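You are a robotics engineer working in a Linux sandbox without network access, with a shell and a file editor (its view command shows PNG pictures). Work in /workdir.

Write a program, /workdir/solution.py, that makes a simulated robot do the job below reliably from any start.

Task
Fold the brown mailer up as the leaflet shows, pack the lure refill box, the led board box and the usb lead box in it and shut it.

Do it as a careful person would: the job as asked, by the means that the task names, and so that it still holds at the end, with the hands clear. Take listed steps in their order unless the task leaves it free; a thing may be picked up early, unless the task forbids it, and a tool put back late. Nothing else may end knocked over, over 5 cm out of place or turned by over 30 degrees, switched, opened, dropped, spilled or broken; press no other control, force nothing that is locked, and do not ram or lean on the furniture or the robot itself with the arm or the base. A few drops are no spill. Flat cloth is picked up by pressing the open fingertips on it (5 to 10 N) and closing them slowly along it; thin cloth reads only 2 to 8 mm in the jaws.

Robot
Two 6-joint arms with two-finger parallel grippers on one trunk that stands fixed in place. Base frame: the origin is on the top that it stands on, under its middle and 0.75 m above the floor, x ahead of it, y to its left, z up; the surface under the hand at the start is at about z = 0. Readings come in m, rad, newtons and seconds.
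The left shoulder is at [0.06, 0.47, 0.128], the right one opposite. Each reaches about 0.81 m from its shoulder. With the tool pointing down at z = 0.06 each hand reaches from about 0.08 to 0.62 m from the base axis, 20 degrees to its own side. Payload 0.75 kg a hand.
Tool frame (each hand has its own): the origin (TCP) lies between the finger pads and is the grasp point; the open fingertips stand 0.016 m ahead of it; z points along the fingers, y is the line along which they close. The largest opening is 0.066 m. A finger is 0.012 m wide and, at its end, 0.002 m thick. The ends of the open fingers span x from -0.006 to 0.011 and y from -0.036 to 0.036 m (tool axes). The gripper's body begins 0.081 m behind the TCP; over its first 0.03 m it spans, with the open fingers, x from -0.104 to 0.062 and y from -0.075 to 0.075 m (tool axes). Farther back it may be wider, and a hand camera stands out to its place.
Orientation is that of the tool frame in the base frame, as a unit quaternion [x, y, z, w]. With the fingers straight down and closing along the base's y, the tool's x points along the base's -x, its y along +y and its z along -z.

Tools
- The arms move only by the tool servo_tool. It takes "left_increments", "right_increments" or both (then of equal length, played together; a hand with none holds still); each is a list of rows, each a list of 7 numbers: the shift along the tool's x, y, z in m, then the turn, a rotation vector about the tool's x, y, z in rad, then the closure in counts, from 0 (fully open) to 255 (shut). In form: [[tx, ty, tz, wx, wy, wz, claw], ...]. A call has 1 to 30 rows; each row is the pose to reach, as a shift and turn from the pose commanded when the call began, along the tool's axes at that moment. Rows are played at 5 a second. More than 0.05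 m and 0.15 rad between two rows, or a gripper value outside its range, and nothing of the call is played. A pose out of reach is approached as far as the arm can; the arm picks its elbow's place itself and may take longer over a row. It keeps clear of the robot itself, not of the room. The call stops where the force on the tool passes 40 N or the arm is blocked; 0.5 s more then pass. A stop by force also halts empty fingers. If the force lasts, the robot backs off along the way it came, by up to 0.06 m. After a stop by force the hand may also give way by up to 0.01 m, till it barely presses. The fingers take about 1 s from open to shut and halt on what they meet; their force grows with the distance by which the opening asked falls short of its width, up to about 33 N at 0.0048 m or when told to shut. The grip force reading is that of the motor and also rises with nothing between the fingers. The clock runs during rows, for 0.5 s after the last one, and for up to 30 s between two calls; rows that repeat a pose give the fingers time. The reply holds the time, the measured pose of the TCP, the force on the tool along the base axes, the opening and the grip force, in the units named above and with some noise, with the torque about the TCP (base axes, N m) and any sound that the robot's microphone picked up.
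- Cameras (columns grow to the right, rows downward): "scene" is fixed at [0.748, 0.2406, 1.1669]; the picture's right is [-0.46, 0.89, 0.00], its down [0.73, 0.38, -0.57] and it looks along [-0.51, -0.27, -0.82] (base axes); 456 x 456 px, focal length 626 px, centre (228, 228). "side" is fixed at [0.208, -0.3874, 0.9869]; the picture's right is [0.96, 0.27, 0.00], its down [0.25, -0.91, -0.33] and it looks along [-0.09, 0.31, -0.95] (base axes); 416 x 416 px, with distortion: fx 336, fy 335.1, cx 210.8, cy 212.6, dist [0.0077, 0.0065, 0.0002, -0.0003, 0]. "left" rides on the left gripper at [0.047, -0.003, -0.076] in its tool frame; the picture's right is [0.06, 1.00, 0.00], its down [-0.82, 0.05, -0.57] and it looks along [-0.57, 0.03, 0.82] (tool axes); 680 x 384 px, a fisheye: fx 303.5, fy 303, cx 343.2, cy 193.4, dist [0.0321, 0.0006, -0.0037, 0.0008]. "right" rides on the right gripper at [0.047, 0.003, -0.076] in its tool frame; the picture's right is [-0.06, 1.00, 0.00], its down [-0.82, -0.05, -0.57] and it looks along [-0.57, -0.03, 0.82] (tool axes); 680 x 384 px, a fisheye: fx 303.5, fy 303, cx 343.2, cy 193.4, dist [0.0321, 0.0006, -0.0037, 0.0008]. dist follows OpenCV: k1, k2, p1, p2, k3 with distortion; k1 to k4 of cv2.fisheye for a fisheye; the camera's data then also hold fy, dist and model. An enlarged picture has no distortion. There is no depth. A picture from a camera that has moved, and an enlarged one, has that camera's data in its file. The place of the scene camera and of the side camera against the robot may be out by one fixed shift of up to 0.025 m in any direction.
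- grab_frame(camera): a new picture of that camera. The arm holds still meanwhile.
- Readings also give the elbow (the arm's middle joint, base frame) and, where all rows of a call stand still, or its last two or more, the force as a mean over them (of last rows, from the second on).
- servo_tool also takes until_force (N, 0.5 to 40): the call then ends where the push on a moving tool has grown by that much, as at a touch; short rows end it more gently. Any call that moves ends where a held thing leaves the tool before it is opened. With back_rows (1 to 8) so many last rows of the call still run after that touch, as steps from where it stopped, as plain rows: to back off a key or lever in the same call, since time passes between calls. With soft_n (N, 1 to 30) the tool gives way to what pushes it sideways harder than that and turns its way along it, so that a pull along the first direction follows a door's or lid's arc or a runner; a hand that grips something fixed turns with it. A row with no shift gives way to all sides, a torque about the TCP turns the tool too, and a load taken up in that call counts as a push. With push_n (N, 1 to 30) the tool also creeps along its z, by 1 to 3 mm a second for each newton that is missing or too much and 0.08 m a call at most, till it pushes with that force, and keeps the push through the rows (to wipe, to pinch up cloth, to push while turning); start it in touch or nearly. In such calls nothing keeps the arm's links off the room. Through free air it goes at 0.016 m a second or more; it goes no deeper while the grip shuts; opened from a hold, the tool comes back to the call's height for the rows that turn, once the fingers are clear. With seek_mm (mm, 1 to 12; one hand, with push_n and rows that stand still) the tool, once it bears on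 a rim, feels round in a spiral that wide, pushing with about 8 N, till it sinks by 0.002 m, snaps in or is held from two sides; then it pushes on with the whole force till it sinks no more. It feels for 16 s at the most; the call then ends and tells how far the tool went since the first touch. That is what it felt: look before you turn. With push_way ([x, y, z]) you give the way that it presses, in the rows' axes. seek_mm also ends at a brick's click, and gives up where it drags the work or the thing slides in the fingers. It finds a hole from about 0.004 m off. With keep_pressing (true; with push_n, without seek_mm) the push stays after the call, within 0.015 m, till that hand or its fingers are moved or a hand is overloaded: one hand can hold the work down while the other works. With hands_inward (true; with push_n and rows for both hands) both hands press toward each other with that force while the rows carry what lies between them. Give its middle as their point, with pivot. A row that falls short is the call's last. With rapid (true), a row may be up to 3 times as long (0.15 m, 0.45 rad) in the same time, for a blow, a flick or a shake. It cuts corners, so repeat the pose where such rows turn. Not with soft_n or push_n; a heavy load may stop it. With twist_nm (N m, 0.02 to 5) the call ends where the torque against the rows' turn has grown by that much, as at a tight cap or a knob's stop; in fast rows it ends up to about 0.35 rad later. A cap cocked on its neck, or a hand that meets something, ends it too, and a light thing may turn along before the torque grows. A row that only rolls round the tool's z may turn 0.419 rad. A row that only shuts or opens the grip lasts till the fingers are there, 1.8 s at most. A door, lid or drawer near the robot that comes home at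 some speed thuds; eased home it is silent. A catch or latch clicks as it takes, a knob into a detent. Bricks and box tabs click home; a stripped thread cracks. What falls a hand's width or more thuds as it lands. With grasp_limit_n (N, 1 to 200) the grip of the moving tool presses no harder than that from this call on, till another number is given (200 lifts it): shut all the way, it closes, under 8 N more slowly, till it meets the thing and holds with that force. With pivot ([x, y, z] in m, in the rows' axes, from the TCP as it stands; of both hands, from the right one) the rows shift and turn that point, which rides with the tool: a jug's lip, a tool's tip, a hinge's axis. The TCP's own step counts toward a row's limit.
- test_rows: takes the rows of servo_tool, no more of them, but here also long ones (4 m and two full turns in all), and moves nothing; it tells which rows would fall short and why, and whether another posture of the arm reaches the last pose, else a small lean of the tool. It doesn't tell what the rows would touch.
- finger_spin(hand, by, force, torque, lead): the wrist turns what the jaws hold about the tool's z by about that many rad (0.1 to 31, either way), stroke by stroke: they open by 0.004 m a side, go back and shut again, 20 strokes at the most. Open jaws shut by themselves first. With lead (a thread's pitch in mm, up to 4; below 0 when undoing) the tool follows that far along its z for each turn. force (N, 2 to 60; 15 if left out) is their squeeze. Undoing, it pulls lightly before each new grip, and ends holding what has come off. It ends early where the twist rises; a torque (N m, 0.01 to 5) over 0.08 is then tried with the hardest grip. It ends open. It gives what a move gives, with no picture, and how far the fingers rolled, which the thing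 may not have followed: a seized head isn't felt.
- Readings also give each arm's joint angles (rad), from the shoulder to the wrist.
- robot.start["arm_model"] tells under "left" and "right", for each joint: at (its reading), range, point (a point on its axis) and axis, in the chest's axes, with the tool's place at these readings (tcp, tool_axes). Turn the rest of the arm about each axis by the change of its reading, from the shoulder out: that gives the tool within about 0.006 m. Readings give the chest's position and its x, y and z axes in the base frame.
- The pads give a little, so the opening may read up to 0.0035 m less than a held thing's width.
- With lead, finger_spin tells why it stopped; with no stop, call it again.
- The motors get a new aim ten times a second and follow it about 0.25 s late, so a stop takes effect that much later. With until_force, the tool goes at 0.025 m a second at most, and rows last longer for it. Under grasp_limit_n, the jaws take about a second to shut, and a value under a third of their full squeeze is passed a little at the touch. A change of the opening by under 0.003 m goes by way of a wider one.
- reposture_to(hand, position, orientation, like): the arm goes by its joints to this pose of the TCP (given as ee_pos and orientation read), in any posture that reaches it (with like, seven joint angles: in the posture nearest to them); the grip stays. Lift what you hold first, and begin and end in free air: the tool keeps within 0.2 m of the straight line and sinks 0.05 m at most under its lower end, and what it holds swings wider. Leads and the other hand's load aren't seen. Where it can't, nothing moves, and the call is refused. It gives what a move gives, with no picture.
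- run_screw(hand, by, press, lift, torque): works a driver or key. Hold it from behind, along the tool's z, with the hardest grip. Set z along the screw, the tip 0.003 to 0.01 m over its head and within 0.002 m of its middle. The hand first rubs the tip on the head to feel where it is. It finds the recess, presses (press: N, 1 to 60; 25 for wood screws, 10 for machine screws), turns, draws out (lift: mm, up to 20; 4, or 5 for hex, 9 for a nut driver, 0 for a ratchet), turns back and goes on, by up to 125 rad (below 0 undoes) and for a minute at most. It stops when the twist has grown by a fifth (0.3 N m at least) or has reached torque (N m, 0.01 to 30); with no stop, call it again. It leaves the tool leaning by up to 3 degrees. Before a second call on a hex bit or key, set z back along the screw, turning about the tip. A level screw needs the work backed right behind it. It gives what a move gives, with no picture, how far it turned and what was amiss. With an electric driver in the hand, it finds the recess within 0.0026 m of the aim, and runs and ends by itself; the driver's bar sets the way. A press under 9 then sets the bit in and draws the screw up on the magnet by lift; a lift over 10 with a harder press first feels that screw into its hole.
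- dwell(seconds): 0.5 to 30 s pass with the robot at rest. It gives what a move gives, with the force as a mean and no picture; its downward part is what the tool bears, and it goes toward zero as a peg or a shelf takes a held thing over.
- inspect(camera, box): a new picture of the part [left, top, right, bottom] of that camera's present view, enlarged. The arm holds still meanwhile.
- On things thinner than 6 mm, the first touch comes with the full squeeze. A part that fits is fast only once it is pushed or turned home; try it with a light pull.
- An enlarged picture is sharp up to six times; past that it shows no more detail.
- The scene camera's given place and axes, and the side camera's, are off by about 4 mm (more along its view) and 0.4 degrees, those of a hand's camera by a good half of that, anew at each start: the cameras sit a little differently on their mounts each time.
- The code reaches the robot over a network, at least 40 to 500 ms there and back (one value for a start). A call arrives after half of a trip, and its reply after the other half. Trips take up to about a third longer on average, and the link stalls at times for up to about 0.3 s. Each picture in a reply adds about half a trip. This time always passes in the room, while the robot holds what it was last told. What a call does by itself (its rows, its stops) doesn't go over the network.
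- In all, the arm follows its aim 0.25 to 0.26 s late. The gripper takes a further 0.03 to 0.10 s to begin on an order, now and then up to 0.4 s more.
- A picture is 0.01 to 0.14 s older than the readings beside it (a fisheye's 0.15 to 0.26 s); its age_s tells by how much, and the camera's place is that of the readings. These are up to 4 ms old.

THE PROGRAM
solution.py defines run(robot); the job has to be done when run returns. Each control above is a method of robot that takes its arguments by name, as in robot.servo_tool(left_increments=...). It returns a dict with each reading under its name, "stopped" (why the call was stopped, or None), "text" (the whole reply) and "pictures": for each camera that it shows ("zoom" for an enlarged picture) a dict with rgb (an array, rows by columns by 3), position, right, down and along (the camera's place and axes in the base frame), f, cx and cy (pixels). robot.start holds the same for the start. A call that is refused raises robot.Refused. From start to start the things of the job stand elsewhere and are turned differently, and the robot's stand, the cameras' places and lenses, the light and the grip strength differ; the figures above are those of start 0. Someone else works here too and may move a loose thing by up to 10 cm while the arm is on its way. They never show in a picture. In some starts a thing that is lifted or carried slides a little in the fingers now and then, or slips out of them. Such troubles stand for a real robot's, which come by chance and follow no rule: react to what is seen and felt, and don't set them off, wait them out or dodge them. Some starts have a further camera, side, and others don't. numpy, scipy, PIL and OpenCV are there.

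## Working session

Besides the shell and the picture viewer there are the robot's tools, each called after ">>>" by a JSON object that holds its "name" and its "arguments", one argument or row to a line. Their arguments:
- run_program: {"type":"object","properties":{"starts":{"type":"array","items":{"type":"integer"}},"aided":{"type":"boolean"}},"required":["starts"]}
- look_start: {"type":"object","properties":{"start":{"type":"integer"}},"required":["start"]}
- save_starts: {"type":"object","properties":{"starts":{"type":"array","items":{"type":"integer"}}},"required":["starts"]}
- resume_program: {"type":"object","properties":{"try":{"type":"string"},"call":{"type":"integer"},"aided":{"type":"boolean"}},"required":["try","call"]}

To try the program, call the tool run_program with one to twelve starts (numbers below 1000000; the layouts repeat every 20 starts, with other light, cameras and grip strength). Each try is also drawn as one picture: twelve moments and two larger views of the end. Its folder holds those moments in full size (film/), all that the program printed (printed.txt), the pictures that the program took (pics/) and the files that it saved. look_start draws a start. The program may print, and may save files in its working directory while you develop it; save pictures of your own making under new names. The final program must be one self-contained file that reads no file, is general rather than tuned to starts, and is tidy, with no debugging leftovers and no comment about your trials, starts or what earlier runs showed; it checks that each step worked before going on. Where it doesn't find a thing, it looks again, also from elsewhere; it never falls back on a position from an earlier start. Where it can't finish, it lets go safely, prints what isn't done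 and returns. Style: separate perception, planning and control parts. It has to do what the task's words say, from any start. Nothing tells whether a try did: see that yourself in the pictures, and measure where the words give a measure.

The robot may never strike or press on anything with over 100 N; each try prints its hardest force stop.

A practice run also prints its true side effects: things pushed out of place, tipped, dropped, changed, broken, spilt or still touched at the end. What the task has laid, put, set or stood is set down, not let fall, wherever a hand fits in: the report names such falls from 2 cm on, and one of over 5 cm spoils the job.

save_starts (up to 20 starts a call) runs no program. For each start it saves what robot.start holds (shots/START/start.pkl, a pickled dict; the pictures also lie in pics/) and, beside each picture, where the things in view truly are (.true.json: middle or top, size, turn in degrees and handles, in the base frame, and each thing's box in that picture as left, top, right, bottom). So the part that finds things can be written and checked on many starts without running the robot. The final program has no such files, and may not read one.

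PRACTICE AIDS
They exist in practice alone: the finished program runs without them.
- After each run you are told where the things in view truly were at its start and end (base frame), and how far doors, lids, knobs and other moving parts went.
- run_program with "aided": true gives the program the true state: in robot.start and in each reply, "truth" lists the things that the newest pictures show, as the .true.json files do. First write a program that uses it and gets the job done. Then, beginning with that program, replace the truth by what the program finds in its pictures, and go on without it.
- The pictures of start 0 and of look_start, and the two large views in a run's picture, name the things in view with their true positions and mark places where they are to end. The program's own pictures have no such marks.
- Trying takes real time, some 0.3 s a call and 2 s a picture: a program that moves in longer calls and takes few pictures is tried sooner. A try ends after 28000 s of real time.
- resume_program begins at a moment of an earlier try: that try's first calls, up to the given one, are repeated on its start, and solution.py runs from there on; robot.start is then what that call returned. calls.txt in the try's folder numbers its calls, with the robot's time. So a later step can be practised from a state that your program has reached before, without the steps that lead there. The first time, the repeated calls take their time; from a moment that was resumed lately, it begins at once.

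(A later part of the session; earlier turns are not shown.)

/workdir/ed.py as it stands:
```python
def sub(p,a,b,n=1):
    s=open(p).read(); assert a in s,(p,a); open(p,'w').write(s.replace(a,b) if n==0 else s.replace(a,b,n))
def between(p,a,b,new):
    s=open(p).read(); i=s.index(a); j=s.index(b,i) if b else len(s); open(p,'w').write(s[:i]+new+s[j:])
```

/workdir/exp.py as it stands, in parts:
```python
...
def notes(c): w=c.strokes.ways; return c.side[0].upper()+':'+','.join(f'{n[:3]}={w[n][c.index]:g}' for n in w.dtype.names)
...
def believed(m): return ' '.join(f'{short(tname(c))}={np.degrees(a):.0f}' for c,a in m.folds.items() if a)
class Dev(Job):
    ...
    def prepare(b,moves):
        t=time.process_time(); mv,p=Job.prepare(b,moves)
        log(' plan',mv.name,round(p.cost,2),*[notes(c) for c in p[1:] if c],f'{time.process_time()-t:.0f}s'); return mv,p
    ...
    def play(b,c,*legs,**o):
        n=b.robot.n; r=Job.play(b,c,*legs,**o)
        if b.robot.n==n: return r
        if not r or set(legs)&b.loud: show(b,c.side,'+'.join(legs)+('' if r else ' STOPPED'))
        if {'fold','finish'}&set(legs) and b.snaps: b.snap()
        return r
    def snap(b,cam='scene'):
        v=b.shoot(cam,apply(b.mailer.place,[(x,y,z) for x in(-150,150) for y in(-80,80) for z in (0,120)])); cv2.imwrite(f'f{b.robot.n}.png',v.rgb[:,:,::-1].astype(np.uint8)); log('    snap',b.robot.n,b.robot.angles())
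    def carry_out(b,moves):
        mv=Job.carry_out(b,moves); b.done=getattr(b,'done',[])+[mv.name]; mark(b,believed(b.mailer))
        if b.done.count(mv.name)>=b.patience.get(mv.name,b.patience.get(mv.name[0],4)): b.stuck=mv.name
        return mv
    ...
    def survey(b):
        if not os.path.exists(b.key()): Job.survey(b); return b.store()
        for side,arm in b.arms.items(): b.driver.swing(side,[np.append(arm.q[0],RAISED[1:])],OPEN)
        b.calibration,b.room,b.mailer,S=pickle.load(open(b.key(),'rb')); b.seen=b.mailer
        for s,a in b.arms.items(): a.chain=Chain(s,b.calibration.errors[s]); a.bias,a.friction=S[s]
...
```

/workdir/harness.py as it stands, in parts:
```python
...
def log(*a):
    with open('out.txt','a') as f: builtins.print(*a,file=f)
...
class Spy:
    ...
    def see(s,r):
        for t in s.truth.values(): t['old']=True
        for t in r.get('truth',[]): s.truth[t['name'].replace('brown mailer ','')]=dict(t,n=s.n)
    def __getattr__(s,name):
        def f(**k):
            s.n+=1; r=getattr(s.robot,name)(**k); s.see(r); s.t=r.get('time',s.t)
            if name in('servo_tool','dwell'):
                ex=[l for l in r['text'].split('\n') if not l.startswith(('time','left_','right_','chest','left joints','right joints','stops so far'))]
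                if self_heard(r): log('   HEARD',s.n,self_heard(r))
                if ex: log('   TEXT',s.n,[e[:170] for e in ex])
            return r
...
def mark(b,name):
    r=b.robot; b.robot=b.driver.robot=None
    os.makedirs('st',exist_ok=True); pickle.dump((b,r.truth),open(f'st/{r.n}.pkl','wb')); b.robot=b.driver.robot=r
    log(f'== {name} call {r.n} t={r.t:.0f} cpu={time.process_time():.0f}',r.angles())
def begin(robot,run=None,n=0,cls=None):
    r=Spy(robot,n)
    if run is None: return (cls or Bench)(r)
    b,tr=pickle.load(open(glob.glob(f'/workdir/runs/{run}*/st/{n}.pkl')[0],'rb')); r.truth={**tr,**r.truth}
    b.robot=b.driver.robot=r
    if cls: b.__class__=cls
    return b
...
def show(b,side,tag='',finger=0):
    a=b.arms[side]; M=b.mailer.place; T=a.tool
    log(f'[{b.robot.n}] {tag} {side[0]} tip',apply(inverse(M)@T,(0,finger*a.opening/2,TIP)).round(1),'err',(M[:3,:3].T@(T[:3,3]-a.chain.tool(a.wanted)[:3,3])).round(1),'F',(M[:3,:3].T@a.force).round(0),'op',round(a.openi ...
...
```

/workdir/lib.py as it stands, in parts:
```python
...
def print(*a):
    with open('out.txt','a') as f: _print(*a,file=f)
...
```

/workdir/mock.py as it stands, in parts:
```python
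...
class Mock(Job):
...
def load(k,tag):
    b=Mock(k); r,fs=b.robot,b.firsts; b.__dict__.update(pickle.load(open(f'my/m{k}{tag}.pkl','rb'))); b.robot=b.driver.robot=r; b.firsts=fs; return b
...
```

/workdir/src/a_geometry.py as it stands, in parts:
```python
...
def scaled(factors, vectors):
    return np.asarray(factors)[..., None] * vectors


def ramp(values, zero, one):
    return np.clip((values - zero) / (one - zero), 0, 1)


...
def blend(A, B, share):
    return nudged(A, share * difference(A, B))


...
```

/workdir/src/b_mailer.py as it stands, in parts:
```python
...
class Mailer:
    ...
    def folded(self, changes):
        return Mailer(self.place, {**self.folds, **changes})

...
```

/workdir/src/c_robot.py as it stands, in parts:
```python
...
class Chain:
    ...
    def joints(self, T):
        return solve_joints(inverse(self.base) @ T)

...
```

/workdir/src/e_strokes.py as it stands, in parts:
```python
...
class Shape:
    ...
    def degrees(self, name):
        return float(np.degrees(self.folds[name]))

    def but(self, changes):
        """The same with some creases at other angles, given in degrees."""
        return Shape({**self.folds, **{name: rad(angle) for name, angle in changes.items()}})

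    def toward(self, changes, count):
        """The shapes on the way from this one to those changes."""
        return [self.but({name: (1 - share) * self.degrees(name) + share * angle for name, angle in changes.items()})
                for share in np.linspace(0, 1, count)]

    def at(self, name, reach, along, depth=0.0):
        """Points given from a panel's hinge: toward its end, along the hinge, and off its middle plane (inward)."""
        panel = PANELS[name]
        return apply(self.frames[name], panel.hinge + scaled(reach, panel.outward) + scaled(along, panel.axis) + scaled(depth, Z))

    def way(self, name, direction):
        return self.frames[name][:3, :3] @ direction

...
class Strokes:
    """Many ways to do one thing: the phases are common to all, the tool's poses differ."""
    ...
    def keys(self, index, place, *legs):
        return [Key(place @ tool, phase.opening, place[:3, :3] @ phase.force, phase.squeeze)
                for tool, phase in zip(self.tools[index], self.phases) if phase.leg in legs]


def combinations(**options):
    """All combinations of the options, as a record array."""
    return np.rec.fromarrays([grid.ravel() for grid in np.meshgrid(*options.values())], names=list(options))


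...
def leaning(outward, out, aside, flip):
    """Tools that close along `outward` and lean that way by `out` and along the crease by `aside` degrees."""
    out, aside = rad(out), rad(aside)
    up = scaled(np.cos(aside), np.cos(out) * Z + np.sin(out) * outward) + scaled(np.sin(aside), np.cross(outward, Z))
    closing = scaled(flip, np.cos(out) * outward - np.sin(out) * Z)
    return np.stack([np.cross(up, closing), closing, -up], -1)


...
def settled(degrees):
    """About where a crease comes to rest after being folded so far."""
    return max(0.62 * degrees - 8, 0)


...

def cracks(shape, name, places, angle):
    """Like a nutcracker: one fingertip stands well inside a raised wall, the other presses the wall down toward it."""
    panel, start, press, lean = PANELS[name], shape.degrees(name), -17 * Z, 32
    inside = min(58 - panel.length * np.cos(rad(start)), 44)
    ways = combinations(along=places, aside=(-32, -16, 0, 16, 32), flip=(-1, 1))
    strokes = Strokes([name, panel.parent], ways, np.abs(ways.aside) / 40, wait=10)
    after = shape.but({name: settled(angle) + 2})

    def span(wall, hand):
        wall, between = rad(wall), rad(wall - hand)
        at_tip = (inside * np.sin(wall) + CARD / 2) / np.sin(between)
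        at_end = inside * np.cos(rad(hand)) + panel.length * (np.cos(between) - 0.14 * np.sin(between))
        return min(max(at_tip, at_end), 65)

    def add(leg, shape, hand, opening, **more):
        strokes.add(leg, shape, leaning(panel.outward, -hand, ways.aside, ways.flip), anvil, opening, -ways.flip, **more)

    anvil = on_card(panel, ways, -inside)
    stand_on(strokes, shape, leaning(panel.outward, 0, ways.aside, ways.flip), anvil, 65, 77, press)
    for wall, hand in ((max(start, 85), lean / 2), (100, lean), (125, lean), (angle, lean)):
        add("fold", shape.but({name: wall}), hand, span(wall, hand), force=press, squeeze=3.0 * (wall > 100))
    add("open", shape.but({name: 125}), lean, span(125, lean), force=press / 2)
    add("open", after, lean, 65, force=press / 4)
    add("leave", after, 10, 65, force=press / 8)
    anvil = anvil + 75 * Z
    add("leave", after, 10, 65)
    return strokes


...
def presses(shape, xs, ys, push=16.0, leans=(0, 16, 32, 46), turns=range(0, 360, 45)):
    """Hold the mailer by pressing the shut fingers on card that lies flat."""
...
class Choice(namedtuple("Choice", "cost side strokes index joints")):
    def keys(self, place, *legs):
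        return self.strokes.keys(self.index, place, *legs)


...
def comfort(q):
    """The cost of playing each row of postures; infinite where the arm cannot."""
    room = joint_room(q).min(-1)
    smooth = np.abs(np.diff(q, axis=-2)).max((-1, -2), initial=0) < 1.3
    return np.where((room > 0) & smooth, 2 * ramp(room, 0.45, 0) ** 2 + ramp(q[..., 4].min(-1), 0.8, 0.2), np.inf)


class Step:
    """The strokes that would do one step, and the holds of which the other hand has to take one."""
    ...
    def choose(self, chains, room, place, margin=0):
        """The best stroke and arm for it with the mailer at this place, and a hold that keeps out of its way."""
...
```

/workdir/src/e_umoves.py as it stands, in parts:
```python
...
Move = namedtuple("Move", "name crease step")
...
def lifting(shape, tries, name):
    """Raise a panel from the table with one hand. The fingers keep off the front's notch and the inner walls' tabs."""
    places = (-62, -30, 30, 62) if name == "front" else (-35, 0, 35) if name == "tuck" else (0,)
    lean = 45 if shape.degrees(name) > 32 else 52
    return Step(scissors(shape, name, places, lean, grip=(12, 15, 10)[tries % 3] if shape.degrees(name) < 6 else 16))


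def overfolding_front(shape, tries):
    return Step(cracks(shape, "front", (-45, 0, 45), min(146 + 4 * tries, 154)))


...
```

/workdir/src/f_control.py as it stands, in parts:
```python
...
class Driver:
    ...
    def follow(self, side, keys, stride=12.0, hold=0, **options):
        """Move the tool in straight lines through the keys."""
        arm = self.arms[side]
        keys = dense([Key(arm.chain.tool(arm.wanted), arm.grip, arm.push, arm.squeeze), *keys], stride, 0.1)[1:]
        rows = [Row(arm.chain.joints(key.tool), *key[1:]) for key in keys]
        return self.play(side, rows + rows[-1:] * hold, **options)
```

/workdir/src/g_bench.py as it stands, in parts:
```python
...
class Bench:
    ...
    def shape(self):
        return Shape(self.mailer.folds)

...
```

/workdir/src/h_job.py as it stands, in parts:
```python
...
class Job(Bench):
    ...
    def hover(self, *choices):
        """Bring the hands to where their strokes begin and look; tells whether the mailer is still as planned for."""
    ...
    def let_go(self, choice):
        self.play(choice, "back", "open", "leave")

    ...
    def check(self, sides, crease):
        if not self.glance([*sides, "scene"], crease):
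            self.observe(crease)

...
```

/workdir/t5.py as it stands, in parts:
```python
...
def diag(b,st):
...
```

```bash
cd /workdir; cat /tmp/b.txt; cut -c1-200 runs/032_start8/out.txt | grep -v glance| head -100; echo; cut -c1-200 runs/032_start4/out.txt | head -44
```

```text
0 ok [ 286.  -69. -137.] slides 7 sim 538 cpu 36 0.1 0.5 0.5 0.0 0.0 0.0 0.0 0.0 0.7 0.8 0.7 0.6 0.9 0.8 1.1 1.3
1 TROUBLE the arms cannot get at the mailer to lift back | FW=85 TF=39 LWT=24 RWT=24 [ 251. -124.  121.] slides 2 sim 184 cpu 9 0.3 0.9 1.2 0.4 0.0 2.0 0.7 0.2
2 ok [171. -52.  40.] slides 3 sim 491 cpu 37 0.0 0.0 0.0 0.0 1.3 1.2 0.0 0.0 0.7 0.8 0.8 1.3 0.4 0.3 0.1 0.2
5 ok [ 211. -103.  111.] slides 6 sim 545 cpu 41 0.0 0.0 0.0 0.0 0.0 2.0 0.7 0.0 1.1 0.8 1.4 0.4 0.4 0.3 0.1 1.8
6 TROUBLE the arms cannot get at the mailer to roll ('inner', 1) | FW=85 BW=83 L=4 TF=15 LFE=90 LBE=90 LOW=90 LWT=90 LIW=90 RFE=76 RBE=70 RWT=24 [ 163. -146.  102.] slides 7 sim 507 cpu 33 0.0 0.2 0.2 0.0 0.0 0.2 0.0 0.0 0.7 0.8 0.9 0.8 1.6 1.3 0.6
7 ok [ 173. -111.   40.] slides 5 sim 529 cpu 40 0.5 0.4 0.5 0.2 0.4 0.1 0.3 0.2 1.6 0.8 1.4 1.2 0.6 0.5 1.6 0.7
9 ok [307.  65. 105.] slides 5 sim 536 cpu 36 1.1 1.1 0.0 0.0 1.0 0.3 0.1 0.1 1.2 1.5 0.6 0.5 0.4 0.9 0.1 0.9
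10 ok [ 164. -101.   39.] slides 8 sim 557 cpu 29 0.8 0.8 0.6 0.2 0.0 0.1 0.1 0.1 1.1 0.9 0.8 0.8 1.1 0.5 1.8 0.3
11 ok [ 122. -105.   57.] slides 6 sim 562 cpu 35 0.0 0.0 0.0 0.0 0.9 0.0 0.0 0.0 0.4 0.9 0.7 0.5 0.4 0.4 0.2 0.6
13 TROUBLE the arms cannot get at the mailer to lift back | FW=85 TF=39 LWT=24 RWT=24 [ 215. -189.  108.] slides 1 sim 166 cpu 5 0.5 0.4 0.5 0.2 0.4 0.1 1.4 0.6
14 ok [103. -99.  36.] slides 4 sim 498 cpu 43 0.1 0.1 0.0 0.0 0.5 1.5 0.0 0.0 1.0 2.0 0.6 1.3 0.3 1.0 0.5 0.1
15 ok [217. -95. 110.] slides 5 sim 527 cpu 25 0.6 0.4 0.6 0.2 0.4 0.0 0.6 0.1 0.4 0.8 0.4 0.4 0.7 0.4 0.1 1.5
16 ok [364.  19.  89.] slides 6 sim 554 cpu 33 1.1 1.0 0.0 0.0 0.8 0.1 0.0 1.4 1.2 1.5 0.4 0.5 0.4 0.8 0.2 0.3
17 ok [339.  37.  99.] slides 5 sim 531 cpu 37 0.0 0.0 0.0 0.0 1.2 0.0 0.0 0.4 0.4 0.8 1.2 0.4 0.8 0.7 0.4 0.4
19 ok [320. -18. 106.] slides 5 sim 558 cpu 31 0.3 0.2 0.1 0.0 0.6 0.0 1.0 0.3 0.4 0.9 0.7 0.5 0.4 0.7 0.1 0.5
8 ok [246.  84.  41.] slides 4 sim 513 cpu 28 0.2 0.3 0.6 0.0 1.0 1.2 0.0 0.0 0.3 0.8 1.4 0.4 0.9 0.6 0.2 0.2
== cal call 2 t=4 cpu=1 |  | [206, -16, 2] -109 t0
 plan ('lift', 'front') 0.12 R:alo=62,asi=0,fli=1 1s
[8] grip r tip [-58.3 -85.4   0.7] err [ 5.3 -1.4 -1.4] F [-4. -4. 11.] op 61.2
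[9] fold r tip [-58.4 -73.1  25.1] err [ 5.  -1.  -3.2] F [14. -6. 24.] op 59.9
    snap 10 | FW=49 | [210, -19, 2] -109 t0
== FW=21 call 13 t=32 cpu=3 | FW=22 | [211, -17, 2] -109 t0
 plan ('lift', 'front') 0.01 R:alo=30,asi=0,fli=1 0s
[18] grip r tip [-28.2 -79.4   1.9] err [ 3.5  4.4 -1.1] F [-10.  -3.  12.] op 46.4
[19] fold r tip [-27.5 -69.   19.7] err [ 4.   3.6 -6.5] F [10. -4. 21.] op 43.5
    snap 20 | FW=89 | [212, -19, 2] -109 t0
== FW=48 call 23 t=51 cpu=4 | FW=49 | [213, -18, 2] -109 t0
 plan ('lift', 'front') 0.01 R:alo=30,asi=0,fli=1 0s
[28] grip r tip [-29.8 -67.7   1.9] err [ 1.8  5.8 -1.1] F [-10.  -2.  11.] op 24.8
[29] fold r tip [-27.4 -55.6   3.4] err [ 4.1  0.2 -1.3] F [10. -6. 22.] op 1.8
    snap 30 | FW=126 | [212, -19, 2] -109 t0
== FW=68 call 33 t=72 cpu=5 | FW=69 | [214, -19, 2] -109 t0
 plan ('overfold', 'front') 0.0 R:alo=-45,asi=0,fli=1 0s
[38] fold r tip [ 46.7 -32.3   8.3] err [ 3.2 -0.7 -0.4] F [ 9. -8. 22.] op 20.7
    snap 39 | FW=136 LFE=-4 RFE=-4 | [217, -21, 2] -109 t0
== FW=81 call 43 t=103 cpu=6 | FW=81 | [222, -21, 2] -109 t0
 plan ('lift', ('top', -1)) 1.09 L:alo=0,asi=0,fli=-1 0s
[49] grip l tip [-191.2   -2.5    1.4] err [-4.3 -0.8 -0.6] F [-4.  0. 17.] op 62.6
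[50] fold l tip [-172.9   -1.1   23.4] err [ 1.7  0.7 -6.2] F [-8. -3. 21.] op 55.4
    snap 51 | FW=81 | [221, -24, 2] -109 t0
== FW=80 call 54 t=131 cpu=7 | FW=81 | [221, -25, 2] -109 t0
 plan ('lift', ('top', -1)) 1.02 L:alo=0,asi=0,fli=-1 0s
[59] grip l tip [-190.5   -2.4    1.4] err [-3.6 -0.6 -0.5] F [-4. -1. 19.] op 64.7
[60] fold l tip [-177.    -0.9   25.1] err [-2.4  1.2 -4.5] F [-15.  -8.  24.] op 57.8
    snap 61 | FW=81 LIW=50 | [221, -30, 2] -109 t0
== FW=80 LWT=20 call 64 t=153 cpu=7 | FW=81 LIW=22 | [220, -29, 2] -109 t0
 plan ('lift', 'tuck') 0.0 R:alo=35,asi=0,fli=-1 0s
[70] grip r tip [ 36.  253.9   0.9] err [ 2.5  0.6 -1.2] F [-8.  5. 11.] op 55.8
[71] fold r tip [ 37.2 238.7  18.4] err [ 3.8 -4.  -7.6] F [ 0.  1. 18.] op 42.7
    snap 72 | FW=81? LIW=22? | [216, -29, 2] -109 t0
== FW=80 LWT=19 call 75 t=182 cpu=8 | FW=81? LIW=22? | [216, -29, 2] -109 t0
 plan ('lift', 'tuck') 0.0 R:alo=35,asi=0,fli=-1 0s
[80] grip r tip [ 37.8 253.2   1.2] err [ 4.3 -0.2 -0.9] F [-6.  5. 10.] op 53.3
[81] fold r tip [ 37.9 240.   17.9] err [ 4.4 -2.7 -8.1] F [-2.  4. 18.] op 41.8
    snap 82 | FW=81? LIW=22? | [213, -28, 2] -110 t0
== FW=80 LWT=19 call 85 t=205 cpu=9 | FW=81? LIW=22? | [210, -26, 2] -110 t0
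 plan ('lift', 'tuck') 0.0 R:alo=35,asi=0,fli=-1 0s
[90] grip r tip [ 36.9 252.9   1.1] err [ 3.5 -0.5 -1. ] F [-8.  5. 11.] op 55.7
[91] fold r tip [ 37.7 238.   18.1] err [ 4.3 -4.7 -7.9] F [ 2. -1. 20.] op 43.1
    snap 92 | FW=81? LIW=22? | [206, -25, 2] -110 t0
== FW=80 LWT=19 call 95 t=228 cpu=10 | FW=81? LIW=22? | [206, -25, 2] -110 t0
 plan ('lift', 'tuck') 0.0 R:alo=35,asi=0,fli=-1 0s
[100] grip r tip [ 37.4 253.7   1. ] err [ 3.9  0.3 -1.1] F [-7.  5. 10.] op 55.7
[101] fold r tip [ 39.  238.5  18.3] err [ 5.5 -4.3 -7.7] F [ 3. -0. 20.] op 42.5
    snap 102 | FW=81? LIW=22? TF=3 | [203, -23, 2] -111 t0
== FW=80 TF=3 LWT=19 call 105 t=252 cpu=11 | FW=81? LIW=22? TF=3 | [203, -23, 2] -111 t0
 plan ('lift', 'tuck') 0.0 R:alo=35,asi=0,fli=-1 0s
[110] grip r tip [ 37.8 255.3   1.7] err [ 4.3  1.9 -0.4] F [-6.  4. 10.] op 47.3
[111] fold r tip [ 38.  241.3  25.3] err [ 4.6 -1.4 -0.7] F [ 4.  0. 26.] op 46.9
    snap 112 | FW=81? LIW=22? TF=53 | [198, -17, 2] -113 t0
== FW=79 TF=17 LWT=19 call 115 t=271 cpu=12 | FW=81? LIW=22? TF=19 | [198, -17, 2] -113 t0
 plan ('lift', ('top', 1)) 1.01 R:alo=0,asi=0,fli=1 0s
   TEXT 119 ['stopped in row 4 (right hand): the force on the tool passed its limit at 40 N (the readings are from after the stop); the commanded pose is now the measured one']
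[119] set STOPPED r tip [199.5  -1.5   3.4] err [0. 0. 0.] F [-1. -1.  8.] op 66.1
== FW=80 TF=18 LWT=20 call 122 t=283 cpu=13 | FW=81 LIW=22? TF=19? | [198, -17, 2] -113 t0
 plan ('lift', ('top', 1)) 1.03 R:alo=0,asi=0,fli=1 0s
   TEXT 126 ['stopped in row 5 (right hand): the force on the tool passed its limit at 40 N (the readings are from after the stop); the commanded pose is now the measured one']
[126] set STOPPED r tip [196.   -1.8   3.8] err [0. 0. 0.] F [-0. -0. 10.] op 66.1
== FW=80 TF=18 LWT=20 call 129 t=292 cpu=14 | FW=81 LIW=22? TF=19? | [198, -17, 2] -113 t0
 plan ('lift', ('top', 1)) 1.03 R:alo=0,asi=0,fli=1 0s
   TEXT 133 ['stopped in row 5 (right hand): the force on the tool passed its limit at 40 N (the readings are from after the stop); the commanded pose is now the measured one']
[133] set STOPPED r tip [194.5  -0.9   3.6] err [0. 0. 0.] F [-1.  0.  8.] op 66.1
== FW=80 TF=18 LWT=20 call 136 t=300 cpu=14 | FW=81 LIW=22? TF=19? | [198, -17, 2] -113 t0
 plan ('lift', ('top', 1)) 1.04 R:alo=0,asi=0,fli=1 0s
   TEXT 140 ['stopped in row 5 (right hand): the force on the tool passed its limit at 40 N (the readings are from after the stop); the commanded pose is now the measured one']
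[140] set STOPPED r tip [193.2  -1.3   3.6] err [0. 0. 0.] F [-2.  0.  6.] op 66.0
== FW=80 TF=18 LWT=20 call 143 t=309 cpu=15 | FW=81 LIW=22? TF=19? | [198, -17, 2] -113 t0
Traceback (most recent call last):
  File "/workdir/exp.py", line 75, in run
    try: f(robot)
         ~^^^^^^^
  File "solution.py", line 5, in run
    b=begin(robot,cls=Dev); b.snaps=True; b.survey(); mark(b,'cal'); b.work_off(wall_moves)
                                                                     ~~~~~~~~~~^^^^^^^^^^^^
  File "/workdir/exp.py", line 58, in work_off
    return Job.work_off(b,d)
           ~~~~~~~~~~~~^^^^^
  File "/workdir/src/h_job.py", line 116, in work_off
    while moves := due(self.shape, tries):
                   ~~~^^^^^^^^^^^^^^^^^^^
  File "/workdir/exp.py", line 56, in d
    if m and m[0].name==b.stuck: raise Trouble('dev: stuck')
                                 ^^^^^^^^^^^^^^^^^^^^^^^^^^^
dev.Trouble: dev: stuck


== cal call 2 t=5 cpu=1 |  | [269, -150, 2] 112 t0
 plan ('lift', 'front') 0.37 R:alo=-62,asi=0,fli=-1 1s
  [5] glance sh0.98 mv [ 0.3 -1.2 -0.2]
[8] grip r tip [ 60.  -79.7   1.1] err [-3.6  4.3 -0.9] F [ 3. -6. 13.] op 64.8
[9] fold r tip [ 59.4 -62.   21.6] err [-4.5 10.1 -6.8] F [-3.  1. 21.] op 48.4
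    snap 10 |  | [261, -154, 2] 112 t0
  [13] glance sh0.99 mv [-0.9  8.3 -0. ] FW~1
==  call 13 t=30 cpu=3 |  | [261, -154, 2] 112 t0
 plan ('lift', 'front') 0.36 R:alo=-62,asi=0,fli=-1 0s
  [15] glance sh0.98 mv [-0.3  0.8 -0.1]
[18] grip r tip [ 59.5 -80.    1.4] err [-4.1  4.  -0.6] F [ 2. -5.  9.] op 59.6
[19] fold r tip [ 59.  -63.9  21.4] err [-4.8  8.2 -7.1] F [-2. -1. 21.] op 48.4
    snap 20 |  | [250, -161, 2] 111 t0
  [23] glance sh0.99 mv [ 0.4 11.5 -0.6] FW~1
==  call 23 t=53 cpu=4 |  | [249, -159, 2] 111 t0
 plan ('lift', 'front') 0.33 R:alo=-62,asi=0,fli=-1 0s
  [25] glance sh0.96 mv [-0.7  0.7 -0. ]
[28] grip r tip [ 60.  -80.1   1.4] err [-3.6  3.9 -0.6] F [ 2. -4.  8.] op 63.9
[29] fold r tip [ 59.3 -63.3  21.4] err [-4.4  8.8 -7. ] F [-3.  1. 22.] op 48.7
    snap 30 |  | [241, -164, 2] 111 t0
  [33] glance sh0.99 mv [-0.   8.6 -0.6] FW~1
==  call 33 t=76 cpu=5 |  | [241, -164, 2] 111 t0
 plan ('lift', 'front') 0.31 R:alo=-62,asi=0,fli=-1 0s
  [35] glance sh0.95 mv [-0.5  1.  -0. ]
[38] grip r tip [ 59.  -80.    1.3] err [-4.5  4.  -0.7] F [ 2. -5. 11.] op 57.9
[39] fold r tip [ 60.  -62.5  21.3] err [-3.9  9.6 -7.1] F [-1. -2. 20.] op 48.3
    snap 40 |  | [228, -170, 2] 109 t0
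  [43] glance sh0.99 mv [-0.3 12.6 -1. ] FW~1
==  call 43 t=99 cpu=6 |  | [228, -169, 2] 110 t0
 plan ('lift', 'front') 0.28 R:alo=-62,asi=0,fli=-1 0s
  [45] glance sh0.96 mv [-0.5  0.6 -0.1]
[48] grip r tip [ 58.3 -80.9   1.7] err [-5.2  3.2 -0.3] F [ 2. -5.  9.] op 55.3
[49] fold r tip [ 57.  -64.5  21.5] err [-6.7  7.6 -6.9] F [-1. -3. 21.] op 48.7
    snap 50 |  | [214, -175, 2] 108 t0
  [53] glance sh0.98 mv [-0.4 15.8 -1.3] FW~1
==  call 53 t=122 cpu=7 |  | [213, -175, 2] 108 t0
 plan ('lift', 'front') 0.23 R:alo=-62,asi=0,fli=-1 0s
  [55] glance sh0.97 mv [ 0.2  0.5 -0.1]
[58] grip r tip [ 60.7 -79.    1.3] err [-3.   5.  -0.7] F [ 5. -6. 12.] op 65.5
[59] fold r tip [ 59.5 -62.7  22.6] err [-4.4  9.5 -5.8] F [-1.  0. 24.] op 52.0
    snap 60 |  | [206, -179, 2] 108 t0
  [63] glance sh0.99 mv [-1.3  8.1 -0.4] FW~1
==  call 63 t=145 cpu=8 |  | [206, -179, 2] 108 t0
Traceback (most recent call last):
```

View /workdir/runs/032_start8/film.png

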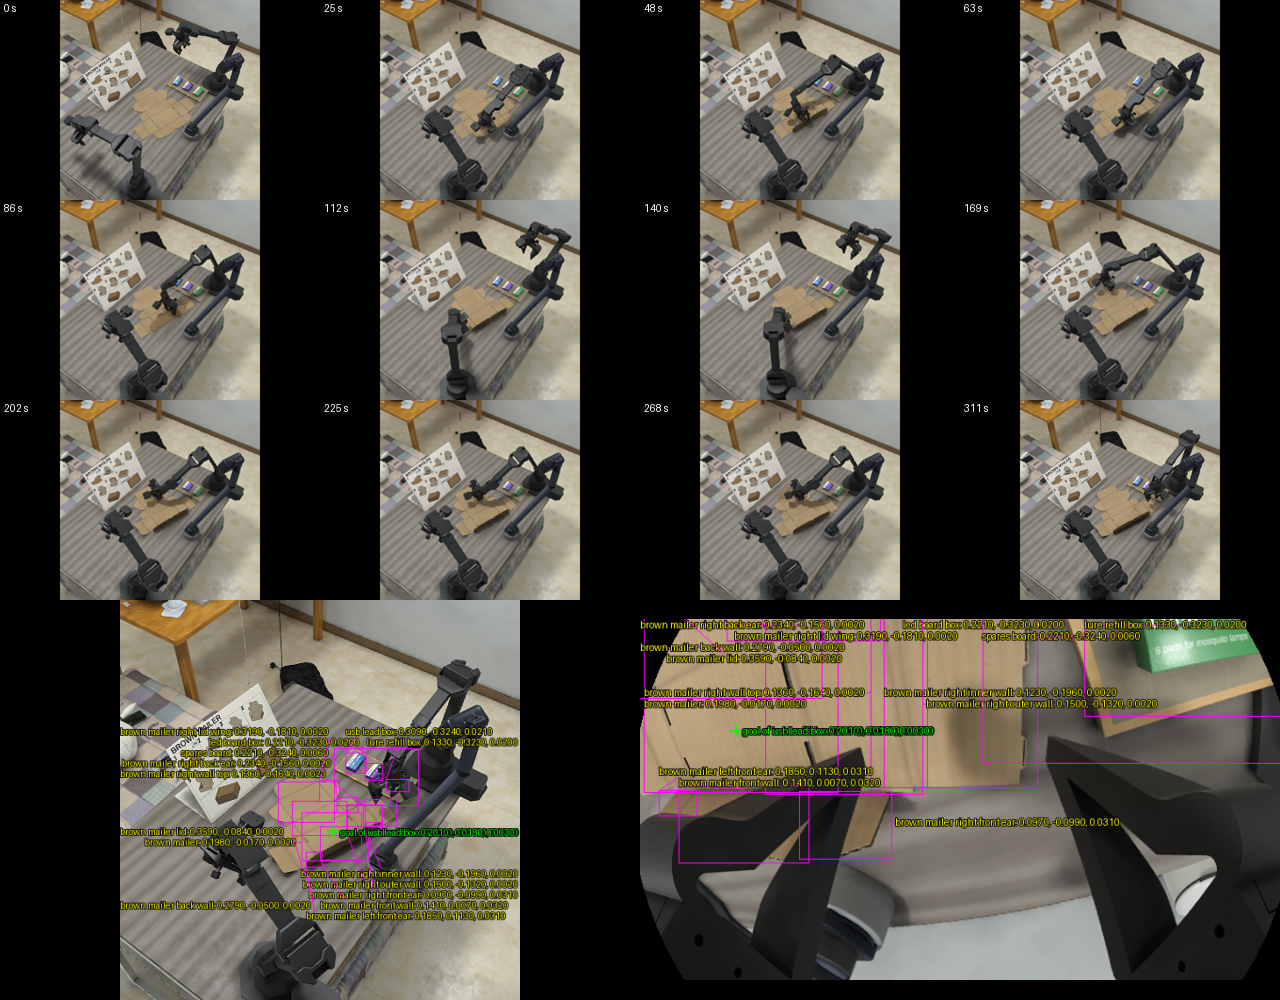

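```bash
cd /workdir; ls runs/032_start8/ runs/032_start8/film | head -80; sed -n 117,121p runs/032_start8/calls.txt | cut -c1-900; grep -n "\[11[5-9]\]\|\[12[0-9]\]" runs/032_start8/out.txt | cut -c1-150
```

```text
runs/032_start8/:
calls.txt
f10.png
f102.png
f112.png
f20.png
f30.png
f39.png
f51.png
f61.png
f72.png
f82.png
f92.png
film
film.png
o105.pkl
o107.pkl
o115.pkl
o117.pkl
o122.pkl
o124.pkl
o129.pkl
o13.pkl
o131.pkl
o136.pkl
o138.pkl
o143.pkl
o15.pkl
o23.pkl
o25.pkl
o33.pkl
o35.pkl
o43.pkl
o46.pkl
o5.pkl
o54.pkl
o56.pkl
o64.pkl
o67.pkl
o75.pkl
o77.pkl
o85.pkl
o87.pkl
o95.pkl
o97.pkl
out.txt
pics
printed.txt
solution.py
st

runs/032_start8/film:
00_0s.png
01_25s.png
02_48s.png
03_63s.png
04_86s.png
05_112s.png
06_140s.png
07_169s.png
08_202s.png
09_225s.png
10_268s.png
11_311s.png
117 277.1 s grab_frame
118 279.2 s servo_tool
119 280.7 s servo_tool
120 282.8 s servo_tool
121 283.1 s grab_frame
76:  [115] glance sh0.95 mv [-3.9 -6.8 -0.9] TF~2
79:  [117] glance sh0.80 mv [-1.  -2.6 -0.2]
81:[119] set STOPPED r tip [199.5  -1.5   3.4] err [0. 0. 0.] F [-1. -1.  8.] op 66.1
82:  [122] glance sh0.96 mv [-0.3 -0.9  0.2] RWT~2
85:  [124] glance sh0.87 mv [-0.1  1.1 -0.2]
87:[126] set STOPPED r tip [196.   -1.8   3.8] err [0. 0. 0.] F [-0. -0. 10.] op 66.1
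88:  [129] glance sh0.97 mv [ 0.1 -1.2  0.2] RWT~2
```

```bash
cd /workdir
cat > /tmp/e1.py <<'E'
from ed import *
p='src/e_strokes.py'
sub(p,'def cracks(','''def heaves(shape, crease, name, along, angle, push):
    """Raise flat card by friction: the outer fingertip feels for the named panel's end, pushes toward the crease and rises."""
    panel, outward = PANELS[name], PANELS[crease].outward
    ways = combinations(lean=(15, 28, 42), aside=(-30, -15, 0, 15, 30), flip=(-1, 1))
    strokes = Strokes([name], ways, np.abs(ways.aside) / 40 + np.abs(ways.lean - 28) / 80)
    R = leaning(outward, ways.lean, ways.aside, ways.flip)
    lift = scaled(2.3 * np.sin(rad(ways.lean)) + 6 * np.abs(np.sin(rad(ways.aside))), Z)
    edge, after = shape.at(name, panel.length, along, -CARD / 2) + lift, shape.but({crease: settled(angle)})

    def add(leg, shape, point, force=NO_FORCE):
        strokes.add(leg, shape, R, point, OPEN, ways.flip, force)

    add("hover", shape, edge + 12 * outward + 25 * Z)
    add("near", shape, edge + 9 * outward + 4 * Z)
    add("set", shape, edge + 9 * outward, -4 * Z)
    add("set", shape, edge, -4 * Z - 4 * outward)
    add("grip", shape, edge, -4 * Z - (push + 3) * outward)
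    for leg, shapes in (("fold", shape.toward({crease: angle}, 6)), ("back", after.toward({crease: angle}, 3)[1::-1])):
        for led in shapes:
            add(leg, led, led.at(name, panel.length, along), -push * (leg == "fold") * led.way(name, outward))
    add("leave", after, after.at(name, panel.length + 15, along))
    add("leave", after, after.at(name, panel.length + 15, along) + 25 * Z)
    return strokes


def cracks(''')
sub(p,'''    return np.where((room > 0) & smooth, 2 * ramp(room, 0.45, 0) ** 2 + ramp(q[..., 4].min(-1), 0.8, 0.2), np.inf)''',
'''    cramped = ramp(q[..., 2].max(-1), 2.3, 2.7)
    return np.where((room > 0) & smooth, 2 * ramp(room, 0.45, 0) ** 2 + ramp(q[..., 4].min(-1), 0.8, 0.2) + 1.5 * cramped, np.inf)''')
p='src/e_umoves.py'
sub(p,'def overfolding_front(','''def heaving(shape, tries, crease):
    push = (1, 1.3, 0.8)[tries % 3]
    if crease == "front":
        return Step(heaves(shape, crease, crease, 30, 50, 16 * push), presses(shape, [-30], (0, 20, 40), 24))
    if crease == "back":
        return Step(heaves(shape, crease, "tuck", 0, 50, 9 * push), presses(shape, [0], (12, 25), 22))
    return Step(heaves(shape, crease, ("inner", crease[1]), 0, 50, 9 * push), presses(shape, crease[1] * vec(-20, 10, 40), [0], 20))


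def overfolding_front(''')
E
python3 /tmp/e1.py; cat > t6.py <<'E'
from t5 import *
b,_=pickle.load(open('runs/032_start8/st/115.pkl','rb'))
mv=Move(('lift',('top',1)),('top',1),lambda sh: lifting(sh,0,('top',1)))
st=mv.step(b.shape); p=st.choose(b.chains,b.room,b.mailer.place); print(p.cost,p.work.joints[3])
for k in (4,8):
    b=Mock(k)
    for c in ('front','back',('outer',-1),('outer',1)):
        st=heaving(b.shape,0,c); p=st.choose(b.chains,b.room,b.mailer.place)
        print(k,c,p and (round(p.cost,2),notes(p.work),notes(p.hold),p.work.joints[3],p.hold.joints[2]))
        if not p: diag(b,st)
E
timeout 300 python3 t6.py
```

```text
1.6656692023287833 [ 1.37 -0.09  2.45 -0.04  0.63 -1.34]Traceback (most recent call last):
  File "/workdir/t6.py", line 8, in <module>
    st=heaving(b.shape,0,c); p=st.choose(b.chains,b.room,b.mailer.place)
  File "/workdir/src/e_umoves.py", line 25, in heaving
    return Step(heaves(shape, crease, crease, 30, 50, 16 * push), presses(shape, [-30], (0, 20, 40), 24))
                ~~~~~~^^^^^^^^^^^^^^^^^^^^^^^^^^^^^^^^^^^^^^^^^^
  File "/workdir/src/e_strokes.py", line 215, in heaves
    R = leaning(outward, ways.lean, ways.aside, ways.flip)
  File "/workdir/src/e_strokes.py", line 129, in leaning
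    up = scaled(np.cos(aside), np.cos(out) * Z + np.sin(out) * outward) + scaled(np.sin(aside), np.cross(outward, Z))
                               ~~~~~~~~~~~~^~~
ValueError: operands could not be broadcast together with shapes (30,) (3,) 
```

```bash
cd /workdir; cat > /tmp/e1.py <<'E'
from ed import *
p='src/e_strokes.py'
sub(p,'''    up = scaled(np.cos(aside), np.cos(out) * Z + np.sin(out) * outward) + scaled(np.sin(aside), np.cross(outward, Z))
    closing = scaled(flip, np.cos(out) * outward - np.sin(out) * Z)''','''    up = scaled(np.cos(aside), scaled(np.cos(out), Z) + scaled(np.sin(out), outward)) + scaled(np.sin(aside), np.cross(outward, Z))
    closing = scaled(flip, scaled(np.cos(out), outward) - scaled(np.sin(out), Z))''')
sub(p,'cramped = ramp(q[..., 2].max(-1), 2.3, 2.7)','cramped = ramp(q[..., 2].max(-1), 2.2, 2.6)')
E
python3 /tmp/e1.py; timeout 300 python3 t6.py
```

```text
2.0406692023287825 [ 1.37 -0.09  2.45 -0.04  0.63 -1.34]
4 front (np.float64(1.45), 'R:lea=15,asi=0,fli=1', 'L:x=-30,y=40,azi=30,lea=46,rol=45', array([0.77, 0.61, 1.39, 0.1 , 1.39, 1.93]), array([-1.47,  0.99,  0.87,  0.78,  0.82,  1.14]))
4 back (np.float64(1.92), 'R:lea=15,asi=30,fli=1', 'L:x=0,y=25,azi=330,lea=32,rol=0', array([ 1.92,  0.21,  2.17, -0.25,  1.3 ,  0.17]), array([-1.2 ,  0.86,  1.01, -0.37,  0.8 , -2.43]))
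4 ('outer', -1) (np.float64(0.49), 'R:lea=28,asi=0,fli=-1', 'L:x=20,y=0,azi=30,lea=32,rol=0', array([ 0.14,  0.16,  2.17,  0.57,  1.01, -0.6 ]), array([-1.37,  0.81,  1.1 ,  0.48,  0.84,  2.19]))
4 ('outer', 1) (np.float64(0.35), 'L:lea=15,asi=0,fli=-1', 'R:x=-20,y=0,azi=0,lea=0,rol=270', array([-1.29,  0.36,  1.82,  0.04,  0.71,  1.45]), array([0.95, 0.26, 1.97, 0.  , 0.91, 0.56]))
8 front None
  room [33.52]   left work 16 0 [] holds 496    right work 19 0 [] holds 486 
8 back (np.float64(0.54), 'R:lea=15,asi=15,fli=-1', 'L:x=0,y=25,azi=0,lea=0,rol=135', array([ 0.63,  0.69,  1.25,  0.4 ,  1.16, -0.73]), array([-1.24,  0.7 ,  1.21,  0.  ,  1.23, -1.69]))
8 ('outer', -1) (np.float64(0.1), 'L:lea=28,asi=0,fli=1', 'R:x=-10,y=0,azi=0,lea=0,rol=270', array([-0.7 ,  0.15,  2.19, -0.7 ,  0.74,  0.14]), array([ 1.26,  0.58,  1.43,  0.  ,  1.13, -1.55]))
8 ('outer', 1) (np.float64(1.8), 'R:lea=15,asi=30,fli=1', 'L:x=-20,y=0,azi=0,lea=0,rol=270', array([ 1.71,  0.05,  2.41, -0.79,  0.88, -0.46]), array([-1.26,  0.59,  1.41,  0.  ,  1.14,  2.22]))
```

```bash
cd /workdir; cat > solution.py <<'E'
import sys; sys.path.insert(0,'/workdir')
from exp import *
def tilt(b,side,out):
    T=b.arms[side].tool; y=T[:3,1]*np.sign(T[:3,1]@b.mailer.place[:3,:3]@out); return round(-np.degrees(np.arcsin(y[2])),2)
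def staged(b,G1,G2,press):
    mv,p=b.prepare([Move(('lift','front'),'front',lambda sh: lifting(sh,0,'front'))]); w=p.work; s=w.side
    b.hover(w); b.play(w,'hover','near',hold=1)
    K=w.keys(b.mailer.place,'set'); F=w.keys(b.mailer.place,'fold'); G=w.keys(b.mailer.place,'grip')[0]
    def go(tag,keys,**o):
        b.driver.follow(s,keys,9.,**o); show(b,s,tag); log('      tilt',tilt(b,s,-Y),'gf',b.robot.last[s+'_gripper_force'])
    k=press/17
    go('slid',K[:3]); go('A',[x._replace(force=x.force*k) for x in K[3:]])
    G=G._replace(force=G.force*k); F=[x._replace(force=x.force*k) for x in F]
    go('g1',[G],hold=4,grasp_limit_n=G1)
    for sh in (.12,.25):
        go(f'r{sh}',[G._replace(tool=blend(G.tool,F[0].tool,sh))],grasp_limit_n=G1)
    go('g2',[G._replace(tool=blend(G.tool,F[0].tool,.3))],hold=2,grasp_limit_n=G2)
    for sh in (.6,1):
        go(f'r{sh}',[G._replace(tool=blend(G.tool,F[0].tool,sh))],grasp_limit_n=G2)
    b.snap(); go('end',F[1:],grasp_limit_n=G2); b.snap()
    b.let_go(w); b.mailer=b.mailer.folded({'front':rad(22)}); b.check([s],'front'); mark(b,believed(b.mailer))
def heave(b,c):
    for t in range(2):
        if b.shape.degrees(c)<10: b.carry_out([Move(('heave',c),c,lambda sh: heaving(sh,t,c))])
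@guarded
def run(robot):
    b=begin(robot,cls=Dev); b.snaps=True; b.survey(); mark(b,'cal')
    if b.mailer.place[1,3]<-100:
        staged(b,7,18,21)
        heave(b,('outer',1)); heave(b,'front'); heave(b,'back')
    else:
        heave(b,('outer',-1)); heave(b,'back'); heave(b,'front')
E
python3 - <<'E'
from ed import *
sub('harness.py',"s.n+=1; r=getattr(s.robot,name)(**k); s.see(r)","s.n+=1; r=s.last=getattr(s.robot,name)(**k); s.see(r)")
E
```

```text
(no output)
```

>>> {"name": "run_program", "arguments": {
  "starts": [8,4],
  "aided": true
}}

```text
start 8: the program ran to its end; ended at 256 s after 125 calls; force stops 3, the hardest at 40 N; side effects: none; picture: runs/033_start8/film.png
truly, at the start (base frame, m): brown mailer middle [0.206, -0.016, 0.002], turned -109.0 degrees; lure refill box middle [0.133, -0.321, 0.02], turned -94.0 degrees; brown mailer inside top [0.21, -0.018, 0.003], turned -109.0 degrees; led board box middle [0.221, -0.322, 0.02], turned -91.0 degrees; usb lead box middle [0.309, -0.322, 0.021], turned -87.0 degrees; spares board middle [0.221, -0.322, 0.006], turned -91.0 degrees; brown mailer right lid wing middle [0.338, -0.172, 0.002], turned to 0.0 degrees (shut 90.0, open 0.0); brown mailer right back ear middle [0.251, -0.153, 0.002], turned to 0.0 degrees (shut 90.0, open 0.0); brown mailer right inner wall middle [0.143, -0.2, 0.002], turned to 0.0 degrees (shut 90.0, open 0.0); brown mailer left inner wall middle [0.269, 0.167, 0.002], turned to 0.0 degrees (shut 90.0, open 0.0); brown mailer right wall top middle [0.154, -0.168, 0.002], turned to 0.0 degrees (shut 90.0, open 0.0); brown mailer right outer wall middle [0.166, -0.135, 0.002], turned to -0.0 degrees (shut 90.0, open 0.0); brown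 mailer left wall top middle [0.258, 0.135, 0.002], turned to 0.0 degrees (shut 90.0, open 0.0); brown mailer lid middle [0.371, -0.073, 0.002], turned to -0.0 degrees (shut 90.0, open 0.0); brown mailer tuck flap middle [0.449, -0.099, 0.002], turned to -0.0 degrees (shut 90.0, open 0.0); brown mailer back wall middle [0.29, -0.045, 0.002], turned to -0.0 degrees (shut 90.0, open 0.0)
truly, at the end (base frame, m): brown mailer middle [0.238, 0.081, 0.002], turned -115.0 degrees; lure refill box middle [0.133, -0.321, 0.02], turned -94.0 degrees; brown mailer inside top [0.241, 0.079, 0.003], turned -115.0 degrees; led board box middle [0.221, -0.322, 0.02], turned -91.0 degrees; usb lead box middle [0.309, -0.322, 0.021], turned -87.0 degrees; brown mailer back wall middle [0.317, 0.043, 0.002], turned to 0.0 degrees (shut 90.0, open 0.0); brown mailer front wall middle [0.159, 0.118, 0.002], turned to 1.3 degrees (shut 90.0, open 0.0); brown mailer left front ear middle [0.209, 0.222, 0.002], turned to 0.4 degrees (shut 90.0, open 0.0); brown mailer left back ear middle [0.365, 0.147, 0.002], turned to 1.4 degrees (shut 90.0, open 0.0); brown mailer lid middle [0.395, 0.006, 0.002], turned to 0.0 degrees (shut 90.0, open 0.0); brown mailer left outer wall middle [0.291, 0.192, 0.012], turned to 18.9 degrees (shut 90.0, open 0.0); brown mailer right back ear middle [0.267, -0.061, 0.002], turned to 0.6 degrees (shut 90.0, open 0.0); brown mailer left lid wing middle [0.441, 0.1, 0.002], turned to 0.2 degrees (shut 90.0, open 0.0); brown mailer right front ear middle [0.11, 0.014, 0.002], turned to 0.3 degrees (shut 90.0, open 0.0); brown mailer left wall top middle [0.305, 0.222, 0.023], turned to 0.1 degrees (shut 90.0, open 0.0); brown mailer right outer wall middle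 [0.184, -0.032, 0.002], turned to 0.3 degrees (shut 90.0, open 0.0)
truly, parts that move: brown mailer right lid wing turns from 90 (shut) to 0 (open) degrees: 0 at the start, 0 to 0.2 on the way, 0.2 at the end; brown mailer right back ear turns from 90 (shut) to 0 (open) degrees: 0 at the start, 0 to 0.6 on the way, 0.6 at the end; brown mailer right inner wall turns from 90 (shut) to 0 (open) degrees: 0 at the start, -0.1 to 0 on the way, -0 at the end; brown mailer left inner wall turns from 90 (shut) to 0 (open) degrees: 0 at the start, -4.4 to 1.6 on the way, -4.4 at the end; brown mailer right wall top turns from 90 (shut) to 0 (open) degrees: 0 at the start, -0.1 to 0 on the way, -0 at the end; brown mailer right outer wall turns from 90 (shut) to 0 (open) degrees: -0 at the start, -0 to 0.3 on the way, 0.3 at the end; brown mailer left wall top turns from 90 (shut) to 0 (open) degrees: 0 at the start, -0.3 to 7.1 on the way, 0.1 at the end; brown mailer lid turns from 90 (shut) to 0 (open) degrees: -0 at the start, -0.3 to -0 on the way, 0 at the end

start 4: the program ran to its end; ended at 237 s after 130 calls; force stops 3, the hardest at 40 N; side effects: none; picture: runs/033_start4/film.png
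truly, at the start (base frame, m): brown mailer middle [0.269, -0.15, 0.002], turned 112.0 degrees; lure refill box middle [0.355, 0.206, 0.02], turned 37.0 degrees; brown mailer inside top [0.265, -0.152, 0.003], turned 112.0 degrees; led board box middle [0.298, 0.272, 0.02], turned 40.0 degrees; usb lead box middle [0.241, 0.339, 0.021], turned 44.0 degrees; brown mailer front wall middle [0.35, -0.117, 0.002], turned to 0.0 degrees (shut 90.0, open 0.0); brown mailer right front ear middle [0.305, -0.011, 0.002], turned to -0.0 degrees (shut 90.0, open 0.0); brown mailer right outer wall middle [0.221, -0.035, 0.002], turned to -0.0 degrees (shut 90.0, open 0.0); brown mailer right wall top middle [0.208, -0.002, 0.002], turned to 0.0 degrees (shut 90.0, open 0.0); brown mailer left front ear middle [0.392, -0.224, 0.002], turned to -0.0 degrees (shut 90.0, open 0.0); brown mailer right inner wall middle [0.195, 0.029, 0.002], turned to 0.0 degrees (shut 90.0, open 0.0); brown mailer right back ear middle [0.145, -0.077, 0.002], turned to 0.0 degrees (shut 90.0, open 0.0); brown mailer back wall middle [0.187, -0.184, 0.002], turned to -0.0 degrees (shut 90.0, open 0.0); brown mailer left outer wall middle [0.316, -0.266, 0.002], turned to -0.0 degrees (shut 90.0, open 0.0); brown mailer left wall top middle [0.329, -0.298, 0.002], turned to 0.0 degrees (shut 90.0, open 0.0); spares board middle [0.298, 0.272, 0.006], turned 40.0 degrees
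truly, at the end (base frame, m): brown mailer middle [0.284, -0.094, 0.002], turned 111.0 degrees; lure refill box middle [0.355, 0.206, 0.02], turned 37.0 degrees; brown mailer inside top [0.281, -0.095, 0.003], turned 111.0 degrees; led board box middle [0.298, 0.272, 0.02], turned 40.0 degrees; usb lead box middle [0.241, 0.339, 0.021], turned 44.0 degrees; brown mailer back wall middle [0.202, -0.126, 0.002], turned to 0.5 degrees (shut 90.0, open 0.0); brown mailer front wall middle [0.366, -0.062, 0.002], turned to 0.4 degrees (shut 90.0, open 0.0); brown mailer right outer wall middle [0.241, 0.019, 0.017], turned to 28.5 degrees (shut 90.0, open 0.0); brown mailer right back ear middle [0.162, -0.018, 0.002], turned to 0.9 degrees (shut 90.0, open 0.0); brown mailer left outer wall middle [0.33, -0.21, 0.002], turned to 0.1 degrees (shut 90.0, open 0.0); brown mailer left back ear middle [0.245, -0.232, 0.002], turned to 0.7 degrees (shut 90.0, open 0.0); brown mailer tuck flap middle [0.045, -0.187, 0.002], turned to 1.0 degrees (shut 90.0, open 0.0); brown mailer right wall top middle [0.229, 0.048, 0.033], turned to -0.4 degrees (shut 90.0, open 0.0); brown mailer lid middle [0.122, -0.157, 0.002], turned to -0.8 degrees (shut 90.0, open 0.0); brown mailer right front ear middle [0.324, 0.045, 0.002], turned to 0.5 degrees (shut 90.0, open 0.0); brown mailer left front ear middle [0.407, -0.17, 0.002], turned to 0.4 degrees (shut 90.0, open 0.0)
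truly, parts that move: brown mailer front wall turns from 90 (shut) to 0 (open) degrees: 0 at the start, 0 to 4.6 on the way, 0.4 at the end; brown mailer right front ear turns from 90 (shut) to 0 (open) degrees: -0 at the start, -0 to 0.5 on the way, 0.5 at the end; brown mailer right outer wall turns from 90 (shut) to 0 (open) degrees: -0 at the start, -0 to 65.4 on the way, 28.5 at the end; brown mailer right wall top turns from 90 (shut) to 0 (open) degrees: 0 at the start, -12.7 to 0.8 on the way, -0.4 at the end; brown mailer left front ear turns from 90 (shut) to 0 (open) degrees: -0 at the start, -0 to 0.4 on the way, 0.4 at the end; brown mailer right inner wall turns from 90 (shut) to 0 (open) degrees: 0 at the start, -26.7 to 0 on the way, -11.6 at the end; brown mailer right back ear turns from 90 (shut) to 0 (open) degrees: 0 at the start, 0 to 0.9 on the way, 0.9 at the end; brown mailer back wall turns from 90 (shut) to 0 (open) degrees: -0 at the start, -0.1 to 0.6 on the way, 0.5 at the end
```

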